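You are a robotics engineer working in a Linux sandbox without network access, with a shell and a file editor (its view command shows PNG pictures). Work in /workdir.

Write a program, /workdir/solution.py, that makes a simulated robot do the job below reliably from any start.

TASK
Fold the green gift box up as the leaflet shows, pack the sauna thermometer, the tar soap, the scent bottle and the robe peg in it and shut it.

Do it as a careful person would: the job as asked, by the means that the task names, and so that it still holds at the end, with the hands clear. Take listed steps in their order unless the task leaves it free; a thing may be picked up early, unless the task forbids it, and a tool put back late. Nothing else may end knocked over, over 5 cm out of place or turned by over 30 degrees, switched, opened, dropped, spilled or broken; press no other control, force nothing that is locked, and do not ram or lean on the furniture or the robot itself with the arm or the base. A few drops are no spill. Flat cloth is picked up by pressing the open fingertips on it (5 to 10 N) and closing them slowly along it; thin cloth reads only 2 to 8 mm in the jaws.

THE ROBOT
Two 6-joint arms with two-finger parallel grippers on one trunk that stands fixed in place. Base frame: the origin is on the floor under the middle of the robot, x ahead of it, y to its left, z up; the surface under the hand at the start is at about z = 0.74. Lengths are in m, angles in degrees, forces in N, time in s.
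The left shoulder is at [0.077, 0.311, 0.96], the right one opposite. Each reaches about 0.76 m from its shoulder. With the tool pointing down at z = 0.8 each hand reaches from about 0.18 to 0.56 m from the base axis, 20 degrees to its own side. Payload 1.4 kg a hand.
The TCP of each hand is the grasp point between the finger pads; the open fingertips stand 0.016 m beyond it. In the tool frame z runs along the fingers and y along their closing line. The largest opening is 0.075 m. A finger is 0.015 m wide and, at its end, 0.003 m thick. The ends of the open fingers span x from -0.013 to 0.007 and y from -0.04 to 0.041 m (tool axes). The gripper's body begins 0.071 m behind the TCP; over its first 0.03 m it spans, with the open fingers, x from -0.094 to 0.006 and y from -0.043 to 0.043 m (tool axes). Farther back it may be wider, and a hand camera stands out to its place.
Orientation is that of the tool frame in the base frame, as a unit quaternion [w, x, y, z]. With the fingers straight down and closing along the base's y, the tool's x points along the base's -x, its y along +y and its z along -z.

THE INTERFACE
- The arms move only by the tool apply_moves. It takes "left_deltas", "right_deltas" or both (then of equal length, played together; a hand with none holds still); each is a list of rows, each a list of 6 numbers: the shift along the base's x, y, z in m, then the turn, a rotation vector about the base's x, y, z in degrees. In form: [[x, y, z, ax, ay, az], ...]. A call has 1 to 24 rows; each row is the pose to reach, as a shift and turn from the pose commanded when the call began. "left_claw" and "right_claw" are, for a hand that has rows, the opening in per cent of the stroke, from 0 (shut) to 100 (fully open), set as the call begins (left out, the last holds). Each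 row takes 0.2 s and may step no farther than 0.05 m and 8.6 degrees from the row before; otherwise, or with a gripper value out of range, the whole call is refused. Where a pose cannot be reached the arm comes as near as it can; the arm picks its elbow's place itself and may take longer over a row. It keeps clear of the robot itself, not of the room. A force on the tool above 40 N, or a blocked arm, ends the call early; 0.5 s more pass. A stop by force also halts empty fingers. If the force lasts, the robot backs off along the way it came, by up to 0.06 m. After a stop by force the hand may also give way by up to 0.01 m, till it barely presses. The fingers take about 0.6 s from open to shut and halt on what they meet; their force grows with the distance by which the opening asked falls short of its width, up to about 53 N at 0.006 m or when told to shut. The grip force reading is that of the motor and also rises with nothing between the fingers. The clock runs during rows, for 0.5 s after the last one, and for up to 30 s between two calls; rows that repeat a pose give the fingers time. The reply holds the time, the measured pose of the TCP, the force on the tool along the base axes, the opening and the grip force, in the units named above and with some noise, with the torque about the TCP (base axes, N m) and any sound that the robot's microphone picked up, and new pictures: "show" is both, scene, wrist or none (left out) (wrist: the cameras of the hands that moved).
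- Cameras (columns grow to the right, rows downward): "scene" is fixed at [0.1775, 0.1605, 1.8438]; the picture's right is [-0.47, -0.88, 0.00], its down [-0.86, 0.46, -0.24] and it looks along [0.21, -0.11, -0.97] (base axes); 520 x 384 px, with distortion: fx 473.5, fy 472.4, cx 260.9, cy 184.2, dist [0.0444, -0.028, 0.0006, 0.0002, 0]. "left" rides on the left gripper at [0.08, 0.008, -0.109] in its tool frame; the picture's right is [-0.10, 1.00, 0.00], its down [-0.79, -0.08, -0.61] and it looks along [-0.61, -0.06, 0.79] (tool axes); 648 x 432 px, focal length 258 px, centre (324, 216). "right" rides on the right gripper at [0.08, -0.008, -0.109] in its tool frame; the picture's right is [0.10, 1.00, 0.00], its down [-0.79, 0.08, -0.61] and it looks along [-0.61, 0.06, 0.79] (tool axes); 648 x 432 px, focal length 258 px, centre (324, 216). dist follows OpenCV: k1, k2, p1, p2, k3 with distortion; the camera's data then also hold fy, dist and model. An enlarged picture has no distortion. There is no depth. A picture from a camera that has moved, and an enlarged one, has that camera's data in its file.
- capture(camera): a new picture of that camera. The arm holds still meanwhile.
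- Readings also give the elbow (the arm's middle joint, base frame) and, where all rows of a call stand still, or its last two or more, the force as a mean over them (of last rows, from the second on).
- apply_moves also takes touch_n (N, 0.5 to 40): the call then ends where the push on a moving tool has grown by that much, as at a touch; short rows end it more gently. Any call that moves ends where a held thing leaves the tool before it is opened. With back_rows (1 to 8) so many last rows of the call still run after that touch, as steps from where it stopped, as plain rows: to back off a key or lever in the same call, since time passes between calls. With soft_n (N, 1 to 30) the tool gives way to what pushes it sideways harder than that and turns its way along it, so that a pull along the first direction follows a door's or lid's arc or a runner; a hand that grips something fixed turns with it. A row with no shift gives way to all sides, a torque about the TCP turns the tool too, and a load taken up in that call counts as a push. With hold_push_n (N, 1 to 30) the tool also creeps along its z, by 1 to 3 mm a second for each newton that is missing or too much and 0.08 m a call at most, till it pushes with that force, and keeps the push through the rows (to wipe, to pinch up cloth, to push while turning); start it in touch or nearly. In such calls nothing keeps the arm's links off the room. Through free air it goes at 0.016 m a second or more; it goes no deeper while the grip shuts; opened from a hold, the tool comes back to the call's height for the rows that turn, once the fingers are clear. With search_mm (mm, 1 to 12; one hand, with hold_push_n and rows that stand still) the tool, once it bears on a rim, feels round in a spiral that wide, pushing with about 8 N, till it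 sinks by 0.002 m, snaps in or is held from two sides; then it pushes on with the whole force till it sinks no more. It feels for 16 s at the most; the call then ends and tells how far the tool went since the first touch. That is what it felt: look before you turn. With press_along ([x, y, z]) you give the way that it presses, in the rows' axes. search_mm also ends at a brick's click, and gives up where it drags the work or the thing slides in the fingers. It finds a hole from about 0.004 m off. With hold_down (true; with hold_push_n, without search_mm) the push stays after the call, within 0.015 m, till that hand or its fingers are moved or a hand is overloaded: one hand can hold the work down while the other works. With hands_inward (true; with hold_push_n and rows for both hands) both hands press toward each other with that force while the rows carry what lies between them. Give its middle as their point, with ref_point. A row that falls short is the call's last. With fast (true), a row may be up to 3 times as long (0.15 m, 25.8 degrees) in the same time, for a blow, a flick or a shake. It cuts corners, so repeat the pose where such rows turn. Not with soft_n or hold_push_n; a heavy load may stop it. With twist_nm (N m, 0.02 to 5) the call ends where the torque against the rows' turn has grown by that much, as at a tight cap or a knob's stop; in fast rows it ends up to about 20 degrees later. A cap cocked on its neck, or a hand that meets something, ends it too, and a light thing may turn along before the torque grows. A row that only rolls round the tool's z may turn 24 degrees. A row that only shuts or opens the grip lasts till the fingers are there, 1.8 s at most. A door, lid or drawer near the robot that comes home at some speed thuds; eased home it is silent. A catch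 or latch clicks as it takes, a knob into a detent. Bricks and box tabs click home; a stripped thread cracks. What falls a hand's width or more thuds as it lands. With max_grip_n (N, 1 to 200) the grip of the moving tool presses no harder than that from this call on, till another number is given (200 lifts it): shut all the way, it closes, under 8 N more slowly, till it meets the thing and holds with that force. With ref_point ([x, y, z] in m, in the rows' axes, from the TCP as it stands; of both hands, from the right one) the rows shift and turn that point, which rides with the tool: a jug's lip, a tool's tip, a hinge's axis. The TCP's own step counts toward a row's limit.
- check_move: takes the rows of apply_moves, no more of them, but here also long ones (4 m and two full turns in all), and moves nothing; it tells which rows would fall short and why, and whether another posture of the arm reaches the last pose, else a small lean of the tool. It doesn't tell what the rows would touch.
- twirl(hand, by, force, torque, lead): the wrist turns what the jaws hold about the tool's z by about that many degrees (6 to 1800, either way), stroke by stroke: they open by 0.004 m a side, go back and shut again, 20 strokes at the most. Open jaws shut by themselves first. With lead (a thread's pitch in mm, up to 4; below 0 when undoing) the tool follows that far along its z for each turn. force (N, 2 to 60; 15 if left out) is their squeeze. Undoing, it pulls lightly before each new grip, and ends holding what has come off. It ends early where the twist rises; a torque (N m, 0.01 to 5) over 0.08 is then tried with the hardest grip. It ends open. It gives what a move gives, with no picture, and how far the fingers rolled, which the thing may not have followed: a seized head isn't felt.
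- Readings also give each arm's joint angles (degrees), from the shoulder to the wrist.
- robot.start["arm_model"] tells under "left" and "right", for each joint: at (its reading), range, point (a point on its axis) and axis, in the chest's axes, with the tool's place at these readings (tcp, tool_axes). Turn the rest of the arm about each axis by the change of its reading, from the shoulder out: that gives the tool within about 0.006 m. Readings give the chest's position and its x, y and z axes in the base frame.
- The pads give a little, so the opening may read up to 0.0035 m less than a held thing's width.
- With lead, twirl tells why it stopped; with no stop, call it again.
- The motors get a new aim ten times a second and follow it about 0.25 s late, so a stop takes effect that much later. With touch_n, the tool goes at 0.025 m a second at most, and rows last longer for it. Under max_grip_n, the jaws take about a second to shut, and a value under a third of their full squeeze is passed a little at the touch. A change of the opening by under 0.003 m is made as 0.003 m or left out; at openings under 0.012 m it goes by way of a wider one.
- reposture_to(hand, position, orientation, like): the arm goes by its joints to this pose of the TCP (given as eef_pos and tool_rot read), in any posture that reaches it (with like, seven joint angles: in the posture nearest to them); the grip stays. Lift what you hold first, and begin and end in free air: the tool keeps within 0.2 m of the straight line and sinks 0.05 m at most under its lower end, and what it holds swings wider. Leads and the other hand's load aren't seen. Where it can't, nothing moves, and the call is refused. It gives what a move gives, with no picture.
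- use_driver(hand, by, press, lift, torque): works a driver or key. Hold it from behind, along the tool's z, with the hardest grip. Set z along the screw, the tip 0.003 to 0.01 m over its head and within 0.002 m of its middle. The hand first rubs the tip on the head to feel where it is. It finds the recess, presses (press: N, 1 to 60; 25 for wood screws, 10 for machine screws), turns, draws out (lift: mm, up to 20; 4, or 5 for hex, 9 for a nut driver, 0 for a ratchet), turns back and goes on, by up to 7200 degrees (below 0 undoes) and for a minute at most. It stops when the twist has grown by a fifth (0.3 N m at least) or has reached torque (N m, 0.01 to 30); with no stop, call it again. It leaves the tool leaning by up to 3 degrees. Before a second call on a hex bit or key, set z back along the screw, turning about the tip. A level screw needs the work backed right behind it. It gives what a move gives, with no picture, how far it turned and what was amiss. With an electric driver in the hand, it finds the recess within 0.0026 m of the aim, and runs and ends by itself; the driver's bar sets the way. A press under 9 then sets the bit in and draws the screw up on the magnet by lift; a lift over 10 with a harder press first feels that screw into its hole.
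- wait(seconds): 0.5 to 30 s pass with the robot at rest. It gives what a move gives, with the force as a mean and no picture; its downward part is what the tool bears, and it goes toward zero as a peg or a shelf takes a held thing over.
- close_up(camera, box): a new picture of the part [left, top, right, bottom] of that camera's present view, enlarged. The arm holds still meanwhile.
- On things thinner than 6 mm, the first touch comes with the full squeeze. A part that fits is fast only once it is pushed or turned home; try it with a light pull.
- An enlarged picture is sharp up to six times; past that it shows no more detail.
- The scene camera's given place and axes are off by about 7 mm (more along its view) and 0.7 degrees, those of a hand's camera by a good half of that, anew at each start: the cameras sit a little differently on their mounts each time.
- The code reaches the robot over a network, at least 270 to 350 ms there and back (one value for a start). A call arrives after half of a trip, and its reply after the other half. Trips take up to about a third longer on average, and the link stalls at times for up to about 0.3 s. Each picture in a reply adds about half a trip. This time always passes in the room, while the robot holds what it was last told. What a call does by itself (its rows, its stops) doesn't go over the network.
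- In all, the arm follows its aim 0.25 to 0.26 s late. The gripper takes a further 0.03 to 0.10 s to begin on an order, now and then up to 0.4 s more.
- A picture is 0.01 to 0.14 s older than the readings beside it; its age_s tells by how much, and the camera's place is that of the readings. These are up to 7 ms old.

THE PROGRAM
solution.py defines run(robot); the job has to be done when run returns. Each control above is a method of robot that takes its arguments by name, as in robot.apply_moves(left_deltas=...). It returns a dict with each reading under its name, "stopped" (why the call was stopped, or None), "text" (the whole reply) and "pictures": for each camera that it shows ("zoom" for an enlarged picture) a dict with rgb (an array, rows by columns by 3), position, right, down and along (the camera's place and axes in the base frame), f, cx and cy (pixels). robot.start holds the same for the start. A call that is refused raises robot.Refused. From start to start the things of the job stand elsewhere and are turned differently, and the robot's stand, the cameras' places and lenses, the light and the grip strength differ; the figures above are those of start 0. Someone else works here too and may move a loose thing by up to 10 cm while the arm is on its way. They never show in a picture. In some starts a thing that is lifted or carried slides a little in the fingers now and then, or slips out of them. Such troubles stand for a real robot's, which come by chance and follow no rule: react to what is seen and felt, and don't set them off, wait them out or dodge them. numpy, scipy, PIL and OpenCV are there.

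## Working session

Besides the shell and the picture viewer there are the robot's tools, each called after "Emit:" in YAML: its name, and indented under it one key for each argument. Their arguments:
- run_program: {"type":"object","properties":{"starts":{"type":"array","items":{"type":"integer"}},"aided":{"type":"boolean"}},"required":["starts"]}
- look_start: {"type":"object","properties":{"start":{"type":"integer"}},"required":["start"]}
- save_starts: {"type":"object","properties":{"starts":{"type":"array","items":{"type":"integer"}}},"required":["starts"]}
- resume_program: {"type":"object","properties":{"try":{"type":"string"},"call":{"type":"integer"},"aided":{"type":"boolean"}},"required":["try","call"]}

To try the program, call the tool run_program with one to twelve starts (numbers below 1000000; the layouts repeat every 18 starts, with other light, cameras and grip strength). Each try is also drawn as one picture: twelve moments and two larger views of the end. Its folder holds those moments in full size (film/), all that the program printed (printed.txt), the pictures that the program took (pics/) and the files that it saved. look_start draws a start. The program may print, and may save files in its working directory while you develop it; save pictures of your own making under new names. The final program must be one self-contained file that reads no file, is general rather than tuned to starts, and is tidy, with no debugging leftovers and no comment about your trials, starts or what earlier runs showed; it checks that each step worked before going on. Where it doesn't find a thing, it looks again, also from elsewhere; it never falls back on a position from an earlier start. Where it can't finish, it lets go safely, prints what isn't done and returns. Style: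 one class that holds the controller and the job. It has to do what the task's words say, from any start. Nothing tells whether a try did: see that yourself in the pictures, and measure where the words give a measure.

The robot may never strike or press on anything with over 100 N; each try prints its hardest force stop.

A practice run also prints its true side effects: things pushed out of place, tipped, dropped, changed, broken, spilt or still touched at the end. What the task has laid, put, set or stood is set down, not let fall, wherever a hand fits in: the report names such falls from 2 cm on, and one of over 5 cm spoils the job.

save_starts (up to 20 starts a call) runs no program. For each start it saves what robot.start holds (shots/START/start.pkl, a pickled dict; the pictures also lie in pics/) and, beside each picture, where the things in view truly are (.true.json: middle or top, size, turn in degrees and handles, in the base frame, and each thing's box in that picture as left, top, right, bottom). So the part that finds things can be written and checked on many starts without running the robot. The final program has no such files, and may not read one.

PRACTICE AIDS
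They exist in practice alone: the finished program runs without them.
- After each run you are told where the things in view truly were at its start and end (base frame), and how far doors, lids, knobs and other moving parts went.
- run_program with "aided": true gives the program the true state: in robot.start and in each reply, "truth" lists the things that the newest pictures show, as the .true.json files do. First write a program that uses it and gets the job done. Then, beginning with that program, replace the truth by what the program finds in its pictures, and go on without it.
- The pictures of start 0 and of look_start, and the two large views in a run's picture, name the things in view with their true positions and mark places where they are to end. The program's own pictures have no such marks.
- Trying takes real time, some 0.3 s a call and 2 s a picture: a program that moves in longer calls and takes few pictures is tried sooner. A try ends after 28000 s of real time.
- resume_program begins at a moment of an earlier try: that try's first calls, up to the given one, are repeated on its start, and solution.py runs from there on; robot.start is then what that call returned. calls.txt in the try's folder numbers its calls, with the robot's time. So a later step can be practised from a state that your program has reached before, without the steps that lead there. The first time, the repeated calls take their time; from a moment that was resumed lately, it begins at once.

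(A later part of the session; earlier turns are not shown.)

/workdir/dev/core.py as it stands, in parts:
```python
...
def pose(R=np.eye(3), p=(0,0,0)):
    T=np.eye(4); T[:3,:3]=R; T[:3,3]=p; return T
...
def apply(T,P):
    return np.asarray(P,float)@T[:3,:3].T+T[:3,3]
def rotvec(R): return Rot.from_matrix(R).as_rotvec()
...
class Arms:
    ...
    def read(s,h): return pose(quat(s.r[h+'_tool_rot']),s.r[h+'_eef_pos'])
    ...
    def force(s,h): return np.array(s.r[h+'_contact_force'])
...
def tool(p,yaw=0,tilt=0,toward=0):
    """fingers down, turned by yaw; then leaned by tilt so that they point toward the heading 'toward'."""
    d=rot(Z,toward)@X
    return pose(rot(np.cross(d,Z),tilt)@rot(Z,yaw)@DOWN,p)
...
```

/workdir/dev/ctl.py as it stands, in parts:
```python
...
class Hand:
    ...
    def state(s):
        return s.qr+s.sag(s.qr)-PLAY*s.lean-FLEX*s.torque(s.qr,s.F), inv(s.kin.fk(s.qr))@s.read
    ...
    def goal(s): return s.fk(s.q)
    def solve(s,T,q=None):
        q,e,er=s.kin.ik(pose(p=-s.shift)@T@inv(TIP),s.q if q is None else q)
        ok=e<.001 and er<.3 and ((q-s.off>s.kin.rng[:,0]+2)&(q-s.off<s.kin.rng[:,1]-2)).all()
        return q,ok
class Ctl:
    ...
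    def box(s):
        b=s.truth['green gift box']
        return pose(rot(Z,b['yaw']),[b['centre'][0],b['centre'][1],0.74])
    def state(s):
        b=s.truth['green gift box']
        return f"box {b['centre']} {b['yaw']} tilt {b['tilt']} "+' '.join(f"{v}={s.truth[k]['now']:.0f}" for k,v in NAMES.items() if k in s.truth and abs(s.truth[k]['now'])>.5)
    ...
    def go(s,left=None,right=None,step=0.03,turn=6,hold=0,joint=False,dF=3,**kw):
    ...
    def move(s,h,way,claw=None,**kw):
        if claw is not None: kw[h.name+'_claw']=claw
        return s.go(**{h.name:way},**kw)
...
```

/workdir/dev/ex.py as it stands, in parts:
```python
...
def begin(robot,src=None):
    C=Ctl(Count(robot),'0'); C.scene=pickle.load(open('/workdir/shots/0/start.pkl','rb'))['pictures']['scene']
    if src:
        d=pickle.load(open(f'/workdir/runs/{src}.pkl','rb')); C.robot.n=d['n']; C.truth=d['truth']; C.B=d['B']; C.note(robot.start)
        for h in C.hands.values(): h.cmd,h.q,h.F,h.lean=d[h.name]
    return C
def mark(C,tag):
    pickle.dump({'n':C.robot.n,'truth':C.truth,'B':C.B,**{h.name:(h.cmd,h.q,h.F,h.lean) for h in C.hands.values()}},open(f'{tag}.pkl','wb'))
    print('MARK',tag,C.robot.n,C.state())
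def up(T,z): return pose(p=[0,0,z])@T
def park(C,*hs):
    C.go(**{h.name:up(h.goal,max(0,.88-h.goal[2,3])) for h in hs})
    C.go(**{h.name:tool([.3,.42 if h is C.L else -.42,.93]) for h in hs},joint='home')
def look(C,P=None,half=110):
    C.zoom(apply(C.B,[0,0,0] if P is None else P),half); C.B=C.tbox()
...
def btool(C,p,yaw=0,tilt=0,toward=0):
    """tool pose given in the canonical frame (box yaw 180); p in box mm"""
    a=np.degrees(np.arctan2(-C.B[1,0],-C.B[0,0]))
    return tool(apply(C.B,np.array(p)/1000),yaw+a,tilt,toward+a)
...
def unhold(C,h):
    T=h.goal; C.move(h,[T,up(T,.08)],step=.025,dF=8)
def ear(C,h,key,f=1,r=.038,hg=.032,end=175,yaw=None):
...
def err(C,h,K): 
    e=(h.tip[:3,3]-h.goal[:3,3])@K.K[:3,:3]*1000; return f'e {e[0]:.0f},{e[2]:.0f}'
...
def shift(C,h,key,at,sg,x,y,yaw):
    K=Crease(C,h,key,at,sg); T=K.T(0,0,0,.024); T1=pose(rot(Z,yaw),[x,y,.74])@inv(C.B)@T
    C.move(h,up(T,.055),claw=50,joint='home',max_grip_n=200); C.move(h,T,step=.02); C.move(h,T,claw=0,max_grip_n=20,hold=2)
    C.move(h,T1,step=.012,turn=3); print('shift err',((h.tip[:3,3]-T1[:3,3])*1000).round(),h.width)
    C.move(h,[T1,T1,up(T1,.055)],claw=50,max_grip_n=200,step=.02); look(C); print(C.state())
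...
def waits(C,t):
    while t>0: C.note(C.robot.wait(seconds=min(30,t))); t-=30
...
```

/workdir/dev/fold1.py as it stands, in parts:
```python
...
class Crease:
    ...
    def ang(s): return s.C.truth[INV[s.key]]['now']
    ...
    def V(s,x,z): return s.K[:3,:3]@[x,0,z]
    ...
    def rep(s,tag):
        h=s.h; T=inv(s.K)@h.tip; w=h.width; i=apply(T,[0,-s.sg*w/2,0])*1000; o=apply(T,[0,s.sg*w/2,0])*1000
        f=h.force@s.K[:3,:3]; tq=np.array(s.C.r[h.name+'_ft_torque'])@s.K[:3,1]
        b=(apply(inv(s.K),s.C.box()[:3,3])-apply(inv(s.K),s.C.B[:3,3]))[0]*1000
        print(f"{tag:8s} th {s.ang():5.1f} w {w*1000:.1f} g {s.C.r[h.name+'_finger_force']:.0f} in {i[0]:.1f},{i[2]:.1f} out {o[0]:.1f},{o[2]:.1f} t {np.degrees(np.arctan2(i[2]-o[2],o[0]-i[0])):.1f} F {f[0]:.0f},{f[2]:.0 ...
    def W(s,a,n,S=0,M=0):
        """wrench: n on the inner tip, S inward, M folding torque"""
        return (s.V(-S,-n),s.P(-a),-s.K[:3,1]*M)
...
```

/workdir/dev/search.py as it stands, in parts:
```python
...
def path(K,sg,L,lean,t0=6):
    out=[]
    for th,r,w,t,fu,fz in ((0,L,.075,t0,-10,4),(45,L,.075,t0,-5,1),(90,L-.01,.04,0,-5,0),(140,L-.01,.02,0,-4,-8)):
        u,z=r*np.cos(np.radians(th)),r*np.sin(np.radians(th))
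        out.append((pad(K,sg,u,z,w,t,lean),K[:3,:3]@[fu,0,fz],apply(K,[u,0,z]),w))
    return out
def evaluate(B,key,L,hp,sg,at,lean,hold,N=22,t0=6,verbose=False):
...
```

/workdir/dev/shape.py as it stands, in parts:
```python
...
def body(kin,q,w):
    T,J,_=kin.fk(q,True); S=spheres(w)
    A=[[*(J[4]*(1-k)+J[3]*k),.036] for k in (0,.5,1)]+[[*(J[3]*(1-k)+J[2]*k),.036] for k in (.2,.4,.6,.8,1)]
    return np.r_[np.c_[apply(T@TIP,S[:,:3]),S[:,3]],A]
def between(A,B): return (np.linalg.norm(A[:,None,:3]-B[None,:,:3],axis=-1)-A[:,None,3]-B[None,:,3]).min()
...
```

```bash
cd /workdir; cat >> dev/ex.py <<'E'
import shape
def gp(C):
    b=[shape.body(h.kin,h.state()[0]+h.off,h.width) for h in (C.L,C.R)]
    return f'gap {shape.between(*b)*1000:.0f}'
def sweep2(C,h,o,key,at,sg,lean,Th,N=22,H=10,t0=6,wait=15,press=12,end=150):
    K=Crease(C,h,key,at,sg); L=K.L; th0=K.ang(); B0=C.box()
    def P(u,z,w,t,fu=0,fz=0):
        R=K.K[:3,:3]@rot(X,lean)@rot(Y,t)@np.stack([Y*sg,X*sg,-Z],1)
        T=pose(R,K.P(u,z))@pose(p=[0,-sg*w/2,0])
        return (T,K.V(fu,fz),K.P(u,z))
    def step(way,**kw):
        hw=[(Th,np.array([0,0,-N])-.4*x[1]*[1,1,0]) for x in way]
        if 'claw' in kw: kw[h.name+'_claw']=kw.pop('claw')
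        C.go(**{h.name:way,o.name:hw},**{'step':.01,**kw}); B=C.box()
        tip=apply(inv(K.K)@h.tip,[0,sg*h.width/2,0])*1000
        print(f'tip {tip[0]:.0f},{tip[2]:.1f}',err(C,h,K),f'th {K.ang():.0f} F',(h.force@K.K[:3,:3])[[0,2]].round(),'box',((B[:3,3]-B0[:3,3])*1000).round()[:2],round(np.degrees(rotvec(B[:3,:3]@B0[:3,:3].T)[2])),gp(C))
    w=.075; e=L*np.cos(np.radians(th0)); dep=min(.012,L*np.sin(np.radians(th0))); z0=L*np.sin(np.radians(th0))-dep
    zl=.007*abs(np.sin(np.radians(lean))); z0+=zl
    C.move(h,P(e+.008,.07,w,0)[0],claw=100,joint='home',max_grip_n=200)
    dn=-2 if th0<6 else 0
    step([P(e+.008,z0+.01,w,t0),P(e+.007,z0,w,t0,0,dn)],step=.015)
    step([P(e,z0,w,t0,-2,dn),P(e,z0,w,t0,-H,-1)])
    def arc(th,H,V,d=0): a=np.radians(th); return P(L*np.cos(a),L*np.sin(a)-dep-d+zl,w,t0,-H,V)
    step([arc(th0,H,2)],dF=1.5)
    step([arc(th0,H,4),arc(th0+5,H,4.5)],dF=1.5)
    step([arc(t,H*.7,3) for t in (20,30) if t>th0+8] or [arc(th0+10,H*.7,2)])
    step([arc(45,5,1,.002),arc(60,4,0,.005),arc(80,4,0,.01-dep)])
    r=L-.01
    def face(th,w,t,f): a=np.radians(th); return P(r*np.cos(a)+.0015*np.sin(a),.0015+r*np.sin(a)-.0015*np.cos(a),w,t,-f*np.sin(a),f*np.cos(a))
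    step([face(90,.03,0,4),face(105,.03,0,4),face(120,.03,0,5)],claw=40)
    step([face(135,.03,0,6),face(end,.03,0,press)],hold=1)
    waits(C,wait)
    step([face(140,.03,0,0),face(120,.03,0,0),face(95,.03,0,0),face(75,.03,0,0),P(.02,.08,.03,0)],step=.015,dF=6)
E
cat > /tmp/s.py <<'E'
import sys; sys.path.insert(0,'/workdir/dev')
from search import *
B=pose(rot(Z,-175),[.37,.029,.74])
for hold in ((.015,.02,-60,27,80),(.015,.0,-60,27,80),(.015,.0,60,27,60),(.02,.0,0,30,70),(.02,0,80,30,60),(.02,0,-80,30,70)):
  for lean in (-17,17):
    print(hold,lean); evaluate(B,'sideL',.0485,'left',1,-.05,lean,hold,verbose=True)
E
python3 /tmp/s.py
```

```text
(0.015, 0.02, -60, 27, 80) -17
   joint [23. 24. 28. 41. 47.] gap [53. 48. 41. 34.] plat [ 70. 200. 215. 197. 168.]
(0.015, 0.02, -60, 27, 80) 17
   joint [ 23. -37. -89.   3.  15.] gap [ 21.  10. -11. -29.] plat [ 70. 127. 168. 191. 190.]
(0.015, 0.0, -60, 27, 80) -17
   joint [20. 24. 28. 41. 47.] gap [39. 33. 26. 17.] plat [ 68. 200. 215. 197. 168.]
(0.015, 0.0, -60, 27, 80) 17
   joint [ 20. -37. -89.   3.  15.] gap [ 12.   7. -15. -32.] plat [ 68. 127. 168. 191. 190.]
(0.015, 0.0, 60, 27, 60) -17
   joint [41. 24. 28. 41. 47.] gap [  7. -11. -14. -27.] plat [ 47. 200. 215. 197. 168.]
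(0.015, 0.0, 60, 27, 60) 17
   joint [ 41. -37. -89.   3.  15.] gap [ -0.  -9. -28. -26.] plat [ 47. 127. 168. 191. 190.]
(0.02, 0.0, 0, 30, 70) -17
   joint [38. 24. 28. 41. 47.] gap [  4.  -4.  -9. -11.] plat [ 18. 200. 215. 197. 168.]
(0.02, 0.0, 0, 30, 70) 17
   joint [ 38. -37. -89.   3.  15.] gap [ 12. -16. -29. -31.] plat [ 18. 127. 168. 191. 190.]
(0.02, 0, 80, 30, 60) -17
   joint [35. 24. 28. 41. 47.] gap [ 39.  21.  -1. -24.] plat [ 57. 200. 215. 197. 168.]
(0.02, 0, 80, 30, 60) 17
   joint [ 35. -37. -89.   3.  15.] gap [ 13.  21.  -2. -15.] plat [ 57. 127. 168. 191. 190.]
(0.02, 0, -80, 30, 70) -17
   joint [-10.  24.  28.  41.  47.] gap [60. 54. 47. 35.] plat [ 64. 200. 215. 197. 168.]
(0.02, 0, -80, 30, 70) 17
   joint [-10. -37. -89.   3.  15.] gap [ 37.  29.   6. -15.] plat [ 64. 127. 168. 191. 190.]
```

```bash
cd /workdir; cat > solution.py <<'E'
import sys; sys.path.insert(0,'/workdir/dev')
from ex import *
def run(robot):
    C=begin(robot,'037_start0/drag'); L,R=C.L,C.R
    look(C)
    Th=tool(apply(C.B,[.015,.015,.003]),-62,27,80)
    hold(C,R,Th,n=22,claw=0); look(C); print(C.state())
    sweep2(C,L,R,'sideL',-.045,1,-17,Th,wait=120); print(C.state())
    park(C,L); unhold(C,R); park(C,R); look(C); mark(C,'far')
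E
```

```text
(no output)
```

Emit:
resume_program:
  try: "037_start0"
  call: 14
  aided: true

```text
start 0: the program ran to its end; ended at 192 s after 24 calls; force stops 0; side effects: none; picture: runs/046_start0/film.png
truly, at the start (base frame, m): green gift box middle [0.347, 0.009, 0.741], turned -166.0 degrees; sauna thermometer middle [0.52, 0.206, 0.752], turned 115.0 degrees; green gift box inside top [0.348, 0.008, 0.743], turned -166.0 degrees; tar soap middle [0.466, 0.365, 0.752], turned -55.0 degrees; scent bottle middle [0.255, -0.38, 0.752], turned -120.0 degrees; robe peg middle [0.385, -0.379, 0.755], turned 104.0 degrees; green gift box lid middle [0.396, -0.191, 0.741], turned to 0.0 degrees (shut 90.0, open 0.0); green gift box right lid wing middle [0.285, -0.222, 0.741], turned to 0.0 degrees (shut 90.0, open 0.0); green gift box back wall middle [0.372, -0.094, 0.741], turned to -0.0 degrees (shut 90.0, open 0.0); green gift box right back ear middle [0.25, -0.123, 0.741], turned to 0.0 degrees (shut 90.0, open 0.0); green gift box lid flap middle [0.419, -0.284, 0.741], turned to 0.0 degrees (shut 90.0, open 0.0); green gift box left lid wing middle [0.509, -0.167, 0.741], turned to 0.0 degrees (shut 90.0, open 0.0); green gift box left back ear middle [0.494, -0.063, 0.741], turned to 0.0 degrees (shut 90.0, open 0.0); green gift box right side middle [0.225, -0.021, 0.741], turned to 0.0 degrees (shut 90.0, open 0.0); green gift box left side middle [0.469, 0.039, 0.741], turned to 0.0 degrees (shut 90.0, open 0.0); green gift box front wall middle [0.322, 0.112, 0.741], turned to -0.0 degrees (shut 90.0, open 0.0)
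truly, at the end (base frame, m): green gift box middle [0.37, 0.029, 0.741], turned -175.0 degrees; sauna thermometer middle [0.52, 0.206, 0.752], turned 115.0 degrees; green gift box inside top [0.371, 0.028, 0.743], turned -175.0 degrees; tar soap middle [0.466, 0.365, 0.752], turned -55.0 degrees; scent bottle middle [0.255, -0.38, 0.752], turned -120.0 degrees; robe peg middle [0.385, -0.379, 0.755], turned 104.0 degrees; green gift box lid flap middle [0.397, -0.272, 0.742], turned to 0.1 degrees (shut 90.0, open 0.0); green gift box right lid wing middle [0.274, -0.189, 0.742], turned to 0.1 degrees (shut 90.0, open 0.0); green gift box inner wall middle [0.356, 0.189, 0.742], turned to 0.0 degrees (shut 90.0, open 0.0); green gift box lid middle [0.389, -0.176, 0.741], turned to -0.0 degrees (shut 90.0, open 0.0); green gift box wall top middle [0.359, 0.162, 0.742], turned to 0.1 degrees (shut 90.0, open 0.0); green gift box front wall middle [0.361, 0.135, 0.742], turned to 0.0 degrees (shut 90.0, open 0.0); green gift box right front ear middle [0.236, 0.125, 0.742], turned to 0.0 degrees (shut 90.0, open 0.0); green gift box left lid wing middle [0.504, -0.169, 0.742], turned to 0.1 degrees (shut 90.0, open 0.0); green gift box left front ear middle [0.486, 0.147, 0.742], turned to 0.1 degrees (shut 90.0, open 0.0); green gift box right back ear middle [0.255, -0.086, 0.742], turned to 0.1 degrees (shut 90.0, open 0.0)
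truly, parts that move: green gift box lid turns from 90 (shut) to 0 (open) degrees: 0 at the start, -0.1 to 0 on the way, -0 at the end; green gift box right lid wing turns from 90 (shut) to 0 (open) degrees: 0 at the start, 0 to 0.1 on the way, 0.1 at the end; green gift box back wall turns from 90 (shut) to 0 (open) degrees: -0 at the start, -0 to 0.1 on the way, 0 at the end; green gift box right back ear turns from 90 (shut) to 0 (open) degrees: 0 at the start, 0 to 0.1 on the way, 0.1 at the end; green gift box lid flap turns from 90 (shut) to 0 (open) degrees: 0 at the start, 0 to 0.1 on the way, 0.1 at the end; green gift box left lid wing turns from 90 (shut) to 0 (open) degrees: 0 at the start, 0 to 0.1 on the way, 0.1 at the end; green gift box left back ear turns from 90 (shut) to 0 (open) degrees: 0 at the start, 0 to 0.1 on the way, 0.1 at the end; green gift box right side turns from 90 (shut) to 0 (open) degrees: 0 at the start, 0 to 0.1 on the way, 0.1 at the end
box [0.37, 0.029, 0.741] -175.0 tilt 0 
tip 50,2.2 e -5,1 th 0 F [2. 4.] box [0. 0.] 0 gap 65
tip 50,2.6 e 2,0 th 0 F [16. -1.] box [0. 0.] 0 gap 61
tip 50,3.2 e 2,1 th 1 F [10. -1.] box [0. 0.] 0 gap 61
tip 50,11.8 e 2,5 th 12 F [ 6. -3.] box [0. 0.] 0 gap 60
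tip -11,22.5 e -51,3 th 0 F [ 2. -1.] box [0. 0.] 0 gap 36
tip -25,31.9 e -33,-3 th 0 F [ 4. -1.] box [0. 0.] 0 gap 34
tip -58,20.3 e -40,-13 th 0 F [ 5. -1.] box [0. 0.] 0 gap 31
tip -88,4.0 e -56,-15 th 0 F [5. 6.] box [0. 0.] 0 gap 21
tip 19,79.3 e -1,-1 th 0 F [-0. -2.] box [0. 0.] 0 gap 75
box [0.37, 0.029, 0.741] -175.0 tilt 0 
MARK far 38 box [0.37, 0.029, 0.741] -175.0 tilt 0
```

```bash
cd /workdir; cat >> dev/ex.py <<'E'
class Sweep(Crease):
    def __init__(s,C,h,o,key,at,sg,lean,Th,N=22,t0=6):
        super().__init__(C,h,key,at,sg); s.o,s.lean,s.Th,s.N,s.t0=o,lean,Th,N,t0; s.B0=C.box(); s.zl=.007*abs(np.sin(np.radians(lean)))
    def pad(s,u,z,w,t,fu=0,fz=0):
        R=s.K[:3,:3]@rot(X,s.lean)@rot(Y,t)@np.stack([Y*s.sg,X*s.sg,-Z],1)
        return (pose(R,s.P(u,z+s.zl))@pose(p=[0,-s.sg*w/2,0]),s.V(fu,fz),s.P(u,z))
    def step(s,way,**kw):
        C,h=s.C,s.h
        hw=[(s.Th,np.array([0,0,-s.N])-.4*x[1]*[1,1,0]) for x in way]
        if 'claw' in kw: kw[h.name+'_claw']=kw.pop('claw')
        C.go(**{h.name:way,s.o.name:hw},**{'step':.01,**kw}); B=C.box()
        tip=apply(inv(s.K)@h.tip,[0,s.sg*h.width/2,0])*1000
        print(f'tip {tip[0]:.0f},{tip[2]:.1f}',err(C,h,s),f'th {s.ang():.0f} F',(h.force@s.K[:3,:3])[[0,2]].round(),'box',((B[:3,3]-s.B0[:3,3])*1000).round()[:2],gp(C))
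    def arc(s,th,Fn,Ft,dep=0):
        c,n=np.cos(np.radians(th)),np.sin(np.radians(th))
        return s.pad(s.L*c,s.L*n-dep,.075,s.t0,-Fn*c-Ft*n,Ft*c-Fn*n)
    def come(s):
        s.C.move(s.h,s.pad(s.L+.008,.07,.075,0)[0],claw=100,joint='home',max_grip_n=200)
    def first(s,Fn=11,Ft=4,top=30):
        L,w,t=s.L,.075,s.t0
        s.step([s.pad(L+.008,.01,w,t),s.pad(L+.007,0,w,t,0,-2),s.pad(L,0,w,t,-3,-2),s.pad(L,0,w,t,-Fn,-1)],step=.015)
        s.step([s.arc(a,Fn,Ft) for a in (0,10,20,top)],dF=1.5,hold=3)
        s.step([s.arc(top*.6,Fn*.6,0),s.arc(8,0,0),s.pad(L+.008,.006,w,t)])
    def rise(s,H=9,Ft=4):
        L,w,t=s.L,.075,s.t0; th0=s.ang(); e=L*np.cos(np.radians(th0)); z=L*np.sin(np.radians(th0)); dep=min(z,.012)
        s.step([s.pad(e+.008,z-dep+.002,w,t),s.pad(e+.007,z-dep,w,t,0,-1),s.pad(e,z-dep,w,t,-3,-1),s.pad(e,z-dep,w,t,-H*.8,-1)],step=.015)
        way=[s.arc(a,Fn,Ft,max(dep,d)) for a,Fn,d in ((15,H,0),(25,H*.8,0),(35,H*.5,.004),(50,H*.3,.008),(65,1,.01),(80,0,.01)) if a>th0+3]
        s.step(way[:2],dF=1.5); s.step(way[2:] or way[-1:])
    def face(s,th,f,w=.03):
        a=np.radians(th); r=s.L-.01
        return s.pad(r*np.cos(a)+.0015*np.sin(a),.0015+r*np.sin(a)-.0015*np.cos(a),w,0,-f*np.sin(a),f*np.cos(a))
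    def over(s,end=150,press=12,wait=15,Ft=5):
        s.step([s.face(a,Ft) for a in (90,105,120)],claw=40)
        s.step([s.face(135,Ft+1),s.face(end,press)],hold=1)
        waits(s.C,wait)
        s.step([s.face(a,0) for a in (140,120,95,75)]+[s.pad(.02,.08,.03,0)],step=.015,dF=6)
E
cat > solution.py <<'E'
import sys; sys.path.insert(0,'/workdir/dev')
from ex import *
def run(robot):
    C=begin(robot,'037_start0/drag'); L,R=C.L,C.R
    look(C)
    Th=tool(apply(C.B,[.015,.015,.003]),-62,27,80)
    hold(C,R,Th,n=22,claw=0); look(C); print(C.state())
    S=Sweep(C,L,R,'sideL',-.045,1,-17,Th); S.come(); S.first(); S.rise(); S.over(wait=5); print(C.state())
    for w in (5,30,120):
        S.step([S.face(70,0)]); S.over(wait=w)
    park(C,L); unhold(C,R); park(C,R); look(C); mark(C,'far')
E
```

```text
(no output)
```

Emit:
resume_program:
  try: "037_start0"
  call: 14
  aided: true

```text
start 0: the program ran to its end; ended at 265 s after 39 calls; force stops 0; side effects: none; picture: runs/047_start0/film.png
truly, at the start (base frame, m): green gift box middle [0.347, 0.009, 0.741], turned -166.0 degrees; sauna thermometer middle [0.52, 0.206, 0.752], turned 115.0 degrees; green gift box inside top [0.348, 0.008, 0.743], turned -166.0 degrees; tar soap middle [0.466, 0.365, 0.752], turned -55.0 degrees; scent bottle middle [0.255, -0.38, 0.752], turned -120.0 degrees; robe peg middle [0.385, -0.379, 0.755], turned 104.0 degrees; green gift box lid middle [0.396, -0.191, 0.741], turned to 0.0 degrees (shut 90.0, open 0.0); green gift box right lid wing middle [0.285, -0.222, 0.741], turned to 0.0 degrees (shut 90.0, open 0.0); green gift box back wall middle [0.372, -0.094, 0.741], turned to -0.0 degrees (shut 90.0, open 0.0); green gift box right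 back ear middle [0.25, -0.123, 0.741], turned to 0.0 degrees (shut 90.0, open 0.0); green gift box lid flap middle [0.419, -0.284, 0.741], turned to 0.0 degrees (shut 90.0, open 0.0); green gift box left lid wing middle [0.509, -0.167, 0.741], turned to 0.0 degrees (shut 90.0, open 0.0); green gift box left back ear middle [0.494, -0.063, 0.741], turned to 0.0 degrees (shut 90.0, open 0.0); green gift box right side middle [0.225, -0.021, 0.741], turned to 0.0 degrees (shut 90.0, open 0.0); green gift box left side middle [0.469, 0.039, 0.741], turned to 0.0 degrees (shut 90.0, open 0.0); green gift box front wall middle [0.322, 0.112, 0.741], turned to -0.0 degrees (shut 90.0, open 0.0)
truly, at the end (base frame, m): green gift box middle [0.369, 0.031, 0.741], turned -174.0 degrees; sauna thermometer middle [0.52, 0.206, 0.752], turned 115.0 degrees; green gift box inside top [0.37, 0.029, 0.743], turned -174.0 degrees; tar soap middle [0.466, 0.365, 0.752], turned -55.0 degrees; scent bottle middle [0.255, -0.38, 0.752], turned -120.0 degrees; robe peg middle [0.385, -0.379, 0.755], turned 104.0 degrees; green gift box lid flap middle [0.401, -0.27, 0.742], turned to 0.1 degrees (shut 90.0, open 0.0); green gift box right lid wing middle [0.276, -0.19, 0.742], turned to 0.1 degrees (shut 90.0, open 0.0); green gift box inner wall middle [0.353, 0.19, 0.742], turned to 0.0 degrees (shut 90.0, open 0.0); green gift box lid middle [0.391, -0.175, 0.742], turned to -0.1 degrees (shut 90.0, open 0.0); green gift box wall top middle [0.356, 0.163, 0.742], turned to 0.1 degrees (shut 90.0, open 0.0); green gift box front wall middle [0.358, 0.136, 0.742], turned to 0.3 degrees (shut 90.0, open 0.0); green gift box right front ear middle [0.233, 0.124, 0.742], turned to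 0.0 degrees (shut 90.0, open 0.0); green gift box left front ear middle [0.482, 0.15, 0.75], turned to 0.1 degrees (shut 90.0, open 0.0); green gift box left lid wing middle [0.506, -0.166, 0.742], turned to 0.1 degrees (shut 90.0, open 0.0); green gift box right back ear middle [0.255, -0.087, 0.742], turned to 0.2 degrees (shut 90.0, open 0.0)
truly, parts that move: green gift box lid turns from 90 (shut) to 0 (open) degrees: 0 at the start, -0.2 to 0 on the way, -0.1 at the end; green gift box right lid wing turns from 90 (shut) to 0 (open) degrees: 0 at the start, 0 to 0.1 on the way, 0.1 at the end; green gift box back wall turns from 90 (shut) to 0 (open) degrees: -0 at the start, -0 to 0.2 on the way, 0.1 at the end; green gift box right back ear turns from 90 (shut) to 0 (open) degrees: 0 at the start, 0 to 0.2 on the way, 0.2 at the end; green gift box lid flap turns from 90 (shut) to 0 (open) degrees: 0 at the start, 0 to 0.1 on the way, 0.1 at the end; green gift box left lid wing turns from 90 (shut) to 0 (open) degrees: 0 at the start, 0 to 0.1 on the way, 0.1 at the end; green gift box left back ear turns from 90 (shut) to 0 (open) degrees: 0 at the start, 0 to 0.1 on the way, 0 at the end; green gift box right side turns from 90 (shut) to 0 (open) degrees: 0 at the start, 0 to 0.2 on the way, 0.2 at the end
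box [0.37, 0.029, 0.741] -175.0 tilt 0 
tip 51,2.4 e 2,-0 th 0 F [16. -1.] box [0. 0.] gap 62
tip -62,16.4 e -100,3 th 2 F [-0.  2.] box [-2.  1.] gap 35
tip 53,7.9 e -4,0 th 2 F [-7.  1.] box [-1.  1.] gap 64
tip 48,2.5 e -1,1 th 2 F [14. -1.] box [-1.  1.] gap 60
tip 46,16.0 e 2,-5 th 18 F [13. -4.] box [-1.  1.] gap 56
tip -20,31.4 e -28,-5 th 20 F [ 5. -1.] box [-1.  1.] gap 33
tip -60,22.4 e -42,-13 th 20 F [ 1. -1.] box [-1.  1.] gap 32
tip -92,4.2 e -60,-17 th 20 F [5. 5.] box [-1.  1.] gap 19
tip 20,82.0 e -1,-0 th 20 F [ 4. -2.] box [-1.  1.] gap 76
box [0.369, 0.03, 0.741] -174.0 tilt 0 sideL=20
tip 15,39.8 e 1,1 th 20 F [-0.  2.] box [-1.  1.] gap 59
tip -60,23.2 e -42,-12 th 20 F [ 5. -1.] box [-1.  1.] gap 31
tip -92,4.5 e -60,-16 th 20 F [4. 5.] box [-1.  1.] gap 19
tip 20,82.9 e -0,1 th 20 F [-1. -2.] box [-1.  1.] gap 76
tip 15,39.8 e -0,1 th 20 F [0. 1.] box [-1.  1.] gap 60
tip -60,23.1 e -42,-12 th 20 F [ 5. -2.] box [-1.  1.] gap 32
tip -93,4.5 e -60,-16 th 20 F [3. 3.] box [-1.  1.] gap 19
tip 20,82.4 e -0,0 th 20 F [-3. -2.] box [-1.  1.] gap 77
tip 16,40.1 e 1,1 th 20 F [0. 2.] box [-1.  1.] gap 61
tip -60,22.5 e -42,-13 th 20 F [ 4. -1.] box [-1.  1.] gap 31
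tip -93,4.4 e -60,-16 th 20 F [4. 4.] box [-1.  1.] gap 19
tip 19,82.1 e -1,0 th 20 F [ 3. -1.] box [-1.  1.] gap 75
MARK far 53 box [0.369, 0.031, 0.741] -174.0 tilt 0 sideL=20
```

```bash
cd /workdir; cat >> dev/ex.py <<'E'
def nip(C,h,key,at,sg,n=24,G=17,t=-26,wait=4,a=None):
    K=Crease(C,h,key,at,sg); L=K.L; a=a or .068-L
    C.move(h,K.T(a,.075,-5,.07),claw=100,joint='home',max_grip_n=200)
    C.move(h,[K.T(a,.075,3,.008),K.T(a,.075,3),(K.T(a,.075,3),*K.W(a,n))],step=.015,dF=6)
    K.go(a,a+L+.002,3,n,claw=.022/.00075,max_grip_n=7,hold=2); K.rep('grip'); w=h.width
    K.go(a,w,1,n,1,.2,max_grip_n=G); K.go(a,w-.003,t,n,0,.4,turn=5); K.rep('lift')
    waits(C,wait); K.rep('held')
    w=min(.075,h.width+.025)
    C.move(h,[(K.T(a,w,t*.8),*K.W(a,n*.6)),(K.T(a,.075,t*.4),*K.W(a,n*.5)),K.T(a,.075,-5),K.T(a,.075,-5,.07)],max_grip_n=200,claw=100,dF=6,step=.02); K.rep('open')
E
cat > solution.py <<'E'
import sys; sys.path.insert(0,'/workdir/dev')
from ex import *
def run(robot):
    C=begin(robot,'037_start0/drag'); L,R=C.L,C.R
    look(C); nip(C,L,'sideL',-.045,1); park(C,L); look(C); mark(C,'nip')
    Th=tool(apply(C.B,[.015,.015,.003]),-62,27,80)
    hold(C,R,Th,n=20,claw=0); look(C); print(C.state())
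    S=Sweep(C,L,R,'sideL',-.045,1,-17,Th,N=20,t0=8); S.come(); S.rise(); S.over(wait=5); print(C.state())
    for w in (5,30,120):
        if S.ang()<50: break
        S.step([S.pad(.035,.05,.03,0),S.face(55,0)]); S.over(wait=w)
    park(C,L); unhold(C,R); park(C,R); look(C); mark(C,'far')
E
```

```text
(no output)
```

Emit:
resume_program:
  try: "037_start0"
  call: 14
  aided: true

```text
start 0: the program ran to its end; ended at 284 s after 46 calls; force stops 0; side effects: none; picture: runs/048_start0/film.png
truly, at the start (base frame, m): green gift box middle [0.347, 0.009, 0.741], turned -166.0 degrees; sauna thermometer middle [0.52, 0.206, 0.752], turned 115.0 degrees; green gift box inside top [0.348, 0.008, 0.743], turned -166.0 degrees; tar soap middle [0.466, 0.365, 0.752], turned -55.0 degrees; scent bottle middle [0.255, -0.38, 0.752], turned -120.0 degrees; robe peg middle [0.385, -0.379, 0.755], turned 104.0 degrees; green gift box lid middle [0.396, -0.191, 0.741], turned to 0.0 degrees (shut 90.0, open 0.0); green gift box right lid wing middle [0.285, -0.222, 0.741], turned to 0.0 degrees (shut 90.0, open 0.0); green gift box back wall middle [0.372, -0.094, 0.741], turned to -0.0 degrees (shut 90.0, open 0.0); green gift box right back ear middle [0.25, -0.123, 0.741], turned to 0.0 degrees (shut 90.0, open 0.0); green gift box lid flap middle [0.419, -0.284, 0.741], turned to 0.0 degrees (shut 90.0, open 0.0); green gift box left lid wing middle [0.509, -0.167, 0.741], turned to 0.0 degrees (shut 90.0, open 0.0); green gift box left back ear middle [0.494, -0.063, 0.741], turned to 0.0 degrees (shut 90.0, open 0.0); green gift box right side middle [0.225, -0.021, 0.741], turned to 0.0 degrees (shut 90.0, open 0.0); green gift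 box left side middle [0.469, 0.039, 0.741], turned to 0.0 degrees (shut 90.0, open 0.0); green gift box front wall middle [0.322, 0.112, 0.741], turned to -0.0 degrees (shut 90.0, open 0.0)
truly, at the end (base frame, m): green gift box middle [0.371, 0.029, 0.741], turned -175.0 degrees; sauna thermometer middle [0.52, 0.206, 0.752], turned 115.0 degrees; green gift box inside top [0.371, 0.028, 0.743], turned -175.0 degrees; tar soap middle [0.466, 0.365, 0.752], turned -55.0 degrees; scent bottle middle [0.255, -0.38, 0.752], turned -120.0 degrees; robe peg middle [0.385, -0.379, 0.755], turned 104.0 degrees; green gift box lid flap middle [0.398, -0.272, 0.742], turned to 0.1 degrees (shut 90.0, open 0.0); green gift box right lid wing middle [0.275, -0.189, 0.742], turned to 0.1 degrees (shut 90.0, open 0.0); green gift box inner wall middle [0.357, 0.189, 0.742], turned to 0.0 degrees (shut 90.0, open 0.0); green gift box lid middle [0.39, -0.176, 0.742], turned to -0.1 degrees (shut 90.0, open 0.0); green gift box wall top middle [0.359, 0.162, 0.742], turned to 0.1 degrees (shut 90.0, open 0.0); green gift box front wall middle [0.362, 0.135, 0.742], turned to 0.1 degrees (shut 90.0, open 0.0); green gift box right front ear middle [0.237, 0.125, 0.742], turned to 0.0 degrees (shut 90.0, open 0.0); green gift box left front ear middle [0.486, 0.14, 0.763], turned to -42.4 degrees (shut 90.0, open 0.0); green gift box left lid wing middle [0.505, -0.169, 0.742], turned to 0.1 degrees (shut 90.0, open 0.0); green gift box right back ear middle [0.256, -0.087, 0.742], turned to 0.2 degrees (shut 90.0, open 0.0)
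truly, parts that move: green gift box lid turns from 90 (shut) to 0 (open) degrees: 0 at the start, -0.1 to 0 on the way, -0.1 at the end; green gift box right lid wing turns from 90 (shut) to 0 (open) degrees: 0 at the start, 0 to 0.1 on the way, 0.1 at the end; green gift box back wall turns from 90 (shut) to 0 (open) degrees: -0 at the start, -0 to 0.1 on the way, 0.1 at the end; green gift box right back ear turns from 90 (shut) to 0 (open) degrees: 0 at the start, 0 to 0.2 on the way, 0.2 at the end; green gift box lid flap turns from 90 (shut) to 0 (open) degrees: 0 at the start, 0 to 0.1 on the way, 0.1 at the end; green gift box left lid wing turns from 90 (shut) to 0 (open) degrees: 0 at the start, 0 to 0.2 on the way, 0.1 at the end; green gift box left back ear turns from 90 (shut) to 0 (open) degrees: 0 at the start, -74.5 to 0 on the way, -42.5 at the end; green gift box right side turns from 90 (shut) to 0 (open) degrees: 0 at the start, 0 to 0.1 on the way, 0.1 at the end
grip     th   0.0 w 65.9 g 9 in -20.3,2.6 out 45.5,-0.7 t 2.9 F 4,21 M 0.59 box 1
lift     th  13.7 w 47.2 g 0 in -12.0,3.9 out 30.1,25.1 t -26.7 F 1,20 M 0.36 box -0
held     th  13.7 w 47.2 g 0 in -12.0,3.9 out 30.1,25.1 t -26.7 F 1,20 M 0.36 box 2
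open     th  13.7 w 74.9 g 0 in -19.7,71.3 out 54.9,77.8 t -5.0 F -3,-2 M -0.04 box 2
MARK nip 25 box [0.372, 0.028, 0.742] -175.0 tilt 0 sideL=14
box [0.372, 0.028, 0.741] -175.0 tilt 0 sideL=14
tip 47,2.2 e -0,0 th 14 F [11.  0.] box [0. 0.] gap 60
tip 39,19.7 e -0,1 th 37 F [10. -1.] box [0. 0.] gap 53
tip 8,39.2 e -1,1 th 82 F [8. 0.] box [0. 0.] gap 40
tip -22,34.0 e -4,-3 th 129 F [ 8. -1.] box [0. 0.] gap 37
tip -29,26.7 e 3,2 th 143 F [10. 10.] box [0. 0.] gap 28
tip 19,80.3 e -1,-2 th 86 F [-1. -2.] box [-1.  0.] gap 75
box [0.371, 0.028, 0.741] -175.0 tilt 0 sideL=86 fearL=-12 bearL=-12
tip 33,51.0 e 10,16 th 86 F [6. 4.] box [-1.  0.] gap 73
tip -33,33.4 e -15,-3 th 139 F [9. 1.] box [-1.  0.] gap 33
tip -37,27.0 e -5,3 th 148 F [ 9. 11.] box [-1.  1.] gap 28
tip 19,80.0 e -1,-2 th 92 F [-1. -2.] box [-1.  1.] gap 76
tip 27,38.8 e 4,4 th 100 F [6. 0.] box [-1.  1.] gap 64
tip -36,31.5 e -18,-5 th 145 F [ 8. -1.] box [-1.  1.] gap 32
tip -42,21.0 e -10,-3 th 158 F [7. 7.] box [-1.  1.] gap 26
tip 19,82.4 e -1,0 th 96 F [-1. -2.] box [-1.  1.] gap 75
tip 27,38.5 e 4,4 th 100 F [6. 1.] box [-1.  1.] gap 63
tip -42,30.4 e -24,-6 th 148 F [6. 0.] box [-1.  1.] gap 32
tip -95,4.0 e -62,-17 th 96 F [3. 4.] box [-1.  1.] gap 17
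tip 18,83.6 e -2,2 th 83 F [ 2. -3.] box [-1.  1.] gap 75
MARK far 60 box [0.371, 0.029, 0.741] -175.0 tilt 0 sideL=83 fearL=-42 bearL=-42
```

```bash
cd /workdir
cat > /tmp/s.py <<'E'
import sys; sys.path.insert(0,'/workdir/dev')
from search import *
cy=float(sys.argv[1])
B=pose(rot(Z,173),[.38,cy,.74])
for seed in (0,1):
    def f(v): return -min(25,evaluate(B,'sideR',.0485,'left',-1,v[0],v[1],v[2:],N=20,t0=8))+abs(v[0]-v[3])*60+max(0,-v[2])*60+v[5]*.1+abs(v[1])*.1
    o=differential_evolution(f,[(-.06,.0),(-5,25),(-.05,.03),(-.04,.05),(-90,90),(10,30),(45,170)],maxiter=25,popsize=9,seed=seed,polish=False)
    print(cy,o.x.round(3),round(o.fun)); evaluate(B,'sideR',.0485,'left',-1,o.x[0],o.x[1],o.x[2:],N=20,t0=8,verbose=True)
E
(OMP_NUM_THREADS=1 python3 /tmp/s.py .03 > /tmp/a.txt &) ; OMP_NUM_THREADS=1 python3 /tmp/s.py .07; sleep 2; cat /tmp/a.txt
```

```text
0.07 [ -0.001   9.695  -0.043   0.036  52.971  27.858 128.309] -16
   joint [14. 21. 25. 36. 40.] gap [49. 59. 39. 35.] plat [146.  27.  46.  78.  93.]
0.07 [ -0.012  11.998  -0.044   0.007  44.583  29.478 121.6  ] -17
   joint [10. 17. 22. 33. 37.] gap [46. 59. 36. 37.] plat [122.  29.  48.  81.  95.]
0.03 [ -0.002   1.853  -0.043  -0.    -67.84   29.376 143.957] -19
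   joint [12. 36. 40. 47. 48.] gap [41. 54. 47. 38.] plat [166.  26.  43.  73.  90.]
0.03 [ -0.004  24.461  -0.034   0.006  33.366  29.726 118.609] -17
   joint [32. 16. 21. 32. 36.] gap [46. 63. 51. 36.] plat [178.  32.  49.  85. 100.]
```

```bash
cd /workdir; python3 - <<'E'
s=open('dev/ex.py').read()
s=s.replace("def over(s,end=150,press=12,wait=15,Ft=5):","def over(s,end=154,press=17,wait=8,Ft=3.5):")
open('dev/ex.py','w').write(s)
E
cat runs/034_start0/solution.py; cat > solution.py <<'E'
import sys; sys.path.insert(0,'/workdir/dev')
from ex import *
def run(robot):
    C=begin(robot,'048_start0/nip'); L,R=C.L,C.R
    Th=tool(apply(C.B,[.015,.015,.003]),-62,27,80)
    hold(C,R,Th,n=20,claw=0); look(C); print(C.state())
    S=Sweep(C,L,R,'sideL',-.045,1,-17,Th,N=20,t0=8); S.come(); S.rise(); S.over(); print(C.state())
    unhold(C,R); park(C,L,R); look(C); mark(C,'far')
    shift(C,L,'sideL',-.02,1,.38,.05,173); park(C,L); look(C); mark(C,'shift')
    nip(C,L,'sideR',-.03,-1); park(C,L); look(C); mark(C,'nip')
    Th=tool(apply(C.B,[-.044,.01,.003]),45,29,122)
    hold(C,R,Th,n=20,claw=0); look(C); print(C.state())
    S=Sweep(C,L,R,'sideR',-.01,-1,10,Th,N=20,t0=8); S.come(); S.rise(); S.over(); print(C.state())
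    unhold(C,R); park(C,L,R); look(C); mark(C,'near')
E
```

```text
import sys; sys.path.insert(0,'/workdir/dev')
from ex import *
def run(robot):
    C=begin(robot,'030_start0/near'); L,R=C.L,C.R
    look(C)
    hold(C,R,btool(C,[0,185,3],0),n=15)
    ear(C,L,'fearL',f=.7)
    ear(C,L,'fearR',f=.7)
    unhold(C,R); park(C,L,R); look(C); mark(C,'fears')
    hold(C,L,btool(C,[0,-160,3],-90,20,-90),n=15)
    ear(C,R,'bearL',f=.7)
    ear(C,R,'bearR',f=.7)
    unhold(C,L); park(C,L,R); look(C); mark(C,'ears')
    K=Crease(C,L,'top',.022,1); a=.016; n=27
    C.move(L,K.T(a,.075,3,.07),claw=100,joint='home'); look(C)
    K.land(a,n); K.go(a,L.width,1,n,1,.2,max_grip_n=17); K.go(a,L.width-.002,-30,n,0,.4,turn=4); K.rep('tilt'); K.release(a,-30)
    park(C,L); look(C); mark(C,'lift')
```

Emit:
resume_program:
  try: "048_start0"
  call: 25
  aided: true

```text
start 0: the program crashed; ended at 111 s after 21 calls; force stops 0; side effects: none; picture: runs/049_start0/film.png
truly, at the start (base frame, m): green gift box middle [0.347, 0.009, 0.741], turned -166.0 degrees; sauna thermometer middle [0.52, 0.206, 0.752], turned 115.0 degrees; green gift box inside top [0.348, 0.008, 0.743], turned -166.0 degrees; tar soap middle [0.466, 0.365, 0.752], turned -55.0 degrees; scent bottle middle [0.255, -0.38, 0.752], turned -120.0 degrees; robe peg middle [0.385, -0.379, 0.755], turned 104.0 degrees; green gift box lid middle [0.396, -0.191, 0.741], turned to 0.0 degrees (shut 90.0, open 0.0); green gift box right lid wing middle [0.285, -0.222, 0.741], turned to 0.0 degrees (shut 90.0, open 0.0); green gift box back wall middle [0.372, -0.094, 0.741], turned to -0.0 degrees (shut 90.0, open 0.0); green gift box right back ear middle [0.25, -0.123, 0.741], turned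 to 0.0 degrees (shut 90.0, open 0.0); green gift box lid flap middle [0.419, -0.284, 0.741], turned to 0.0 degrees (shut 90.0, open 0.0); green gift box left lid wing middle [0.509, -0.167, 0.741], turned to 0.0 degrees (shut 90.0, open 0.0); green gift box left back ear middle [0.494, -0.063, 0.741], turned to 0.0 degrees (shut 90.0, open 0.0); green gift box right side middle [0.225, -0.021, 0.741], turned to 0.0 degrees (shut 90.0, open 0.0); green gift box left side middle [0.469, 0.039, 0.741], turned to 0.0 degrees (shut 90.0, open 0.0); green gift box front wall middle [0.322, 0.112, 0.741], turned to -0.0 degrees (shut 90.0, open 0.0)
truly, at the end (base frame, m): green gift box middle [0.378, 0.049, 0.742], turned 173.0 degrees; sauna thermometer middle [0.529, 0.211, 0.752], turned 117.0 degrees; green gift box inside top [0.378, 0.047, 0.743], turned 173.0 degrees; tar soap middle [0.466, 0.365, 0.752], turned -55.0 degrees; scent bottle middle [0.255, -0.38, 0.752], turned -120.0 degrees; robe peg middle [0.385, -0.379, 0.755], turned 104.0 degrees; green gift box left side middle [0.479, 0.036, 0.766], turned to 89.8 degrees (shut 90.0, open 0.0); green gift box left front ear middle [0.506, 0.137, 0.765], turned to -30.7 degrees (shut 90.0, open 0.0); green gift box left back ear middle [0.483, -0.064, 0.765], turned to -38.6 degrees (shut 90.0, open 0.0); green gift box front wall middle [0.391, 0.154, 0.742], turned to 0.1 degrees (shut 90.0, open 0.0); green gift box wall top middle [0.395, 0.181, 0.742], turned to 0.1 degrees (shut 90.0, open 0.0); green gift box back wall middle [0.365, -0.056, 0.742], turned to -0.0 degrees (shut 90.0, open 0.0); green gift box inner wall middle [0.398, 0.208, 0.742], turned to 0.0 degrees (shut 90.0, open 0.0);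 leaflet middle [0.702, 0.061, 0.873], turned -97.0 degrees; green gift box right side middle [0.253, 0.065, 0.742], turned to 0.1 degrees (shut 90.0, open 0.0); green gift box left lid wing middle [0.466, -0.173, 0.742], turned to 0.2 degrees (shut 90.0, open 0.0)
truly, parts that move: green gift box lid turns from 90 (shut) to 0 (open) degrees: 0 at the start, -0.1 to 0 on the way, 0 at the end; green gift box right lid wing turns from 90 (shut) to 0 (open) degrees: 0 at the start, 0 to 0.1 on the way, 0.1 at the end; green gift box back wall turns from 90 (shut) to 0 (open) degrees: -0 at the start, -0 to 0.1 on the way, -0 at the end; green gift box right back ear turns from 90 (shut) to 0 (open) degrees: 0 at the start, 0 to 0.1 on the way, 0.1 at the end; green gift box lid flap turns from 90 (shut) to 0 (open) degrees: 0 at the start, 0 to 0.1 on the way, 0.1 at the end; green gift box left lid wing turns from 90 (shut) to 0 (open) degrees: 0 at the start, 0 to 0.2 on the way, 0.2 at the end; green gift box left back ear turns from 90 (shut) to 0 (open) degrees: 0 at the start, -71.8 to 0 on the way, -38.6 at the end; green gift box right side turns from 90 (shut) to 0 (open) degrees: 0 at the start, 0 to 0.1 on the way, 0.1 at the end
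box [0.372, 0.028, 0.741] -175.0 tilt 0 sideL=14
tip 47,1.8 e -0,0 th 14 F [11.  1.] box [0. 0.] gap 60
tip 40,19.7 e 0,2 th 37 F [9. 0.] box [0. 0.] gap 54
tip 8,39.4 e -0,1 th 81 F [ 9. -0.] box [0. 0.] gap 41
tip -11,39.0 e 7,1 th 108 F [8. 1.] box [0. 0.] gap 43
tip -31,23.4 e 3,1 th 145 F [10. 13.] box [0. 0.] gap 26
tip 19,82.5 e -0,0 th 94 F [ 5. -1.] box [-1.  1.] gap 76
box [0.371, 0.029, 0.741] -175.0 tilt 0 sideL=94 fearL=-39 bearL=-39
MARK far 40 box [0.371, 0.029, 0.742] -175.0 tilt 0 sideL=94 fearL=-39 bearL=-39
shift err [-1. -1. -1.] 0.0023
box [0.378, 0.049, 0.742] 173.0 tilt 0 sideL=90 fearL=-31 bearL=-39
Traceback (most recent call last):
  File "solution.py", line 9, in run
    shift(C,L,'sideL',-.02,1,.38,.05,173); park(C,L); look(C); mark(C,'shift')
                                           ~~~~^^^^^
  File "/workdir/dev/ex.py", line 19, in park
    C.go(**{h.name:up(h.goal,max(0,.88-h.goal[2,3])) for h in hs})
    ~~~~^^^^^^^^^^^^^^^^^^^^^^^^^^^^^^^^^^^^^^^^^^^^^^^^^^^^^^^^^^
  File "/workdir/dev/ctl.py", line 121, in go
    if not ok: raise RuntimeError(f'unreachable {h.name} {q[h]} {T[:3,3]}')
               ^^^^^^^^^^^^^^^^^^^^^^^^^^^^^^^^^^^^^^^^^^^^^^^^^^^^^^^^^^^^
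RuntimeError: unreachable left [ 33.707   66.1187  27.2393  86.6399  90.0021 -63.2942] [0.4832 0.0575 0.8597]
```

```bash
cd /workdir; python3 - <<'E'
s=open('dev/ex.py').read()
s=s.replace("""    C.go(**{h.name:up(h.goal,max(0,.88-h.goal[2,3])) for h in hs})
""","""    W={}
    for h in hs:
        for z in (.88,.85,.83,.81,0):
            W[h.name]=up(h.goal,max(0,z-h.goal[2,3]))
            if h.solve(W[h.name])[1]: break
    C.go(**W)
""")
open('dev/ex.py','w').write(s)
E
cat > solution.py <<'E'
import sys; sys.path.insert(0,'/workdir/dev')
from ex import *
def run(robot):
    C=begin(robot,'049_start0/far'); L,R=C.L,C.R
    shift(C,L,'sideL',-.02,1,.382,.045,173); park(C,L); look(C); mark(C,'shift')
    nip(C,L,'sideR',-.03,-1); park(C,L); look(C); mark(C,'nip')
    Th=tool(apply(C.B,[-.044,.01,.003]),45,29,122)
    hold(C,R,Th,n=20,claw=0); look(C); print(C.state())
    S=Sweep(C,L,R,'sideR',-.01,-1,10,Th,N=20,t0=8); S.come(); S.rise(); S.over(); print(C.state())
    unhold(C,R); park(C,L,R); look(C); mark(C,'near')
    hold(C,R,btool(C,[0,185,3],0),n=15)
    ear(C,L,'fearL',f=.7)
    ear(C,L,'fearR',f=.7)
    unhold(C,R); park(C,L,R); look(C); mark(C,'fears')
    hold(C,L,btool(C,[0,-160,3],-90,20,-90),n=15)
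    ear(C,R,'bearL',f=.7)
    ear(C,R,'bearR',f=.7)
    unhold(C,L); park(C,L,R); look(C); mark(C,'ears')
E
```

```text
(no output)
```

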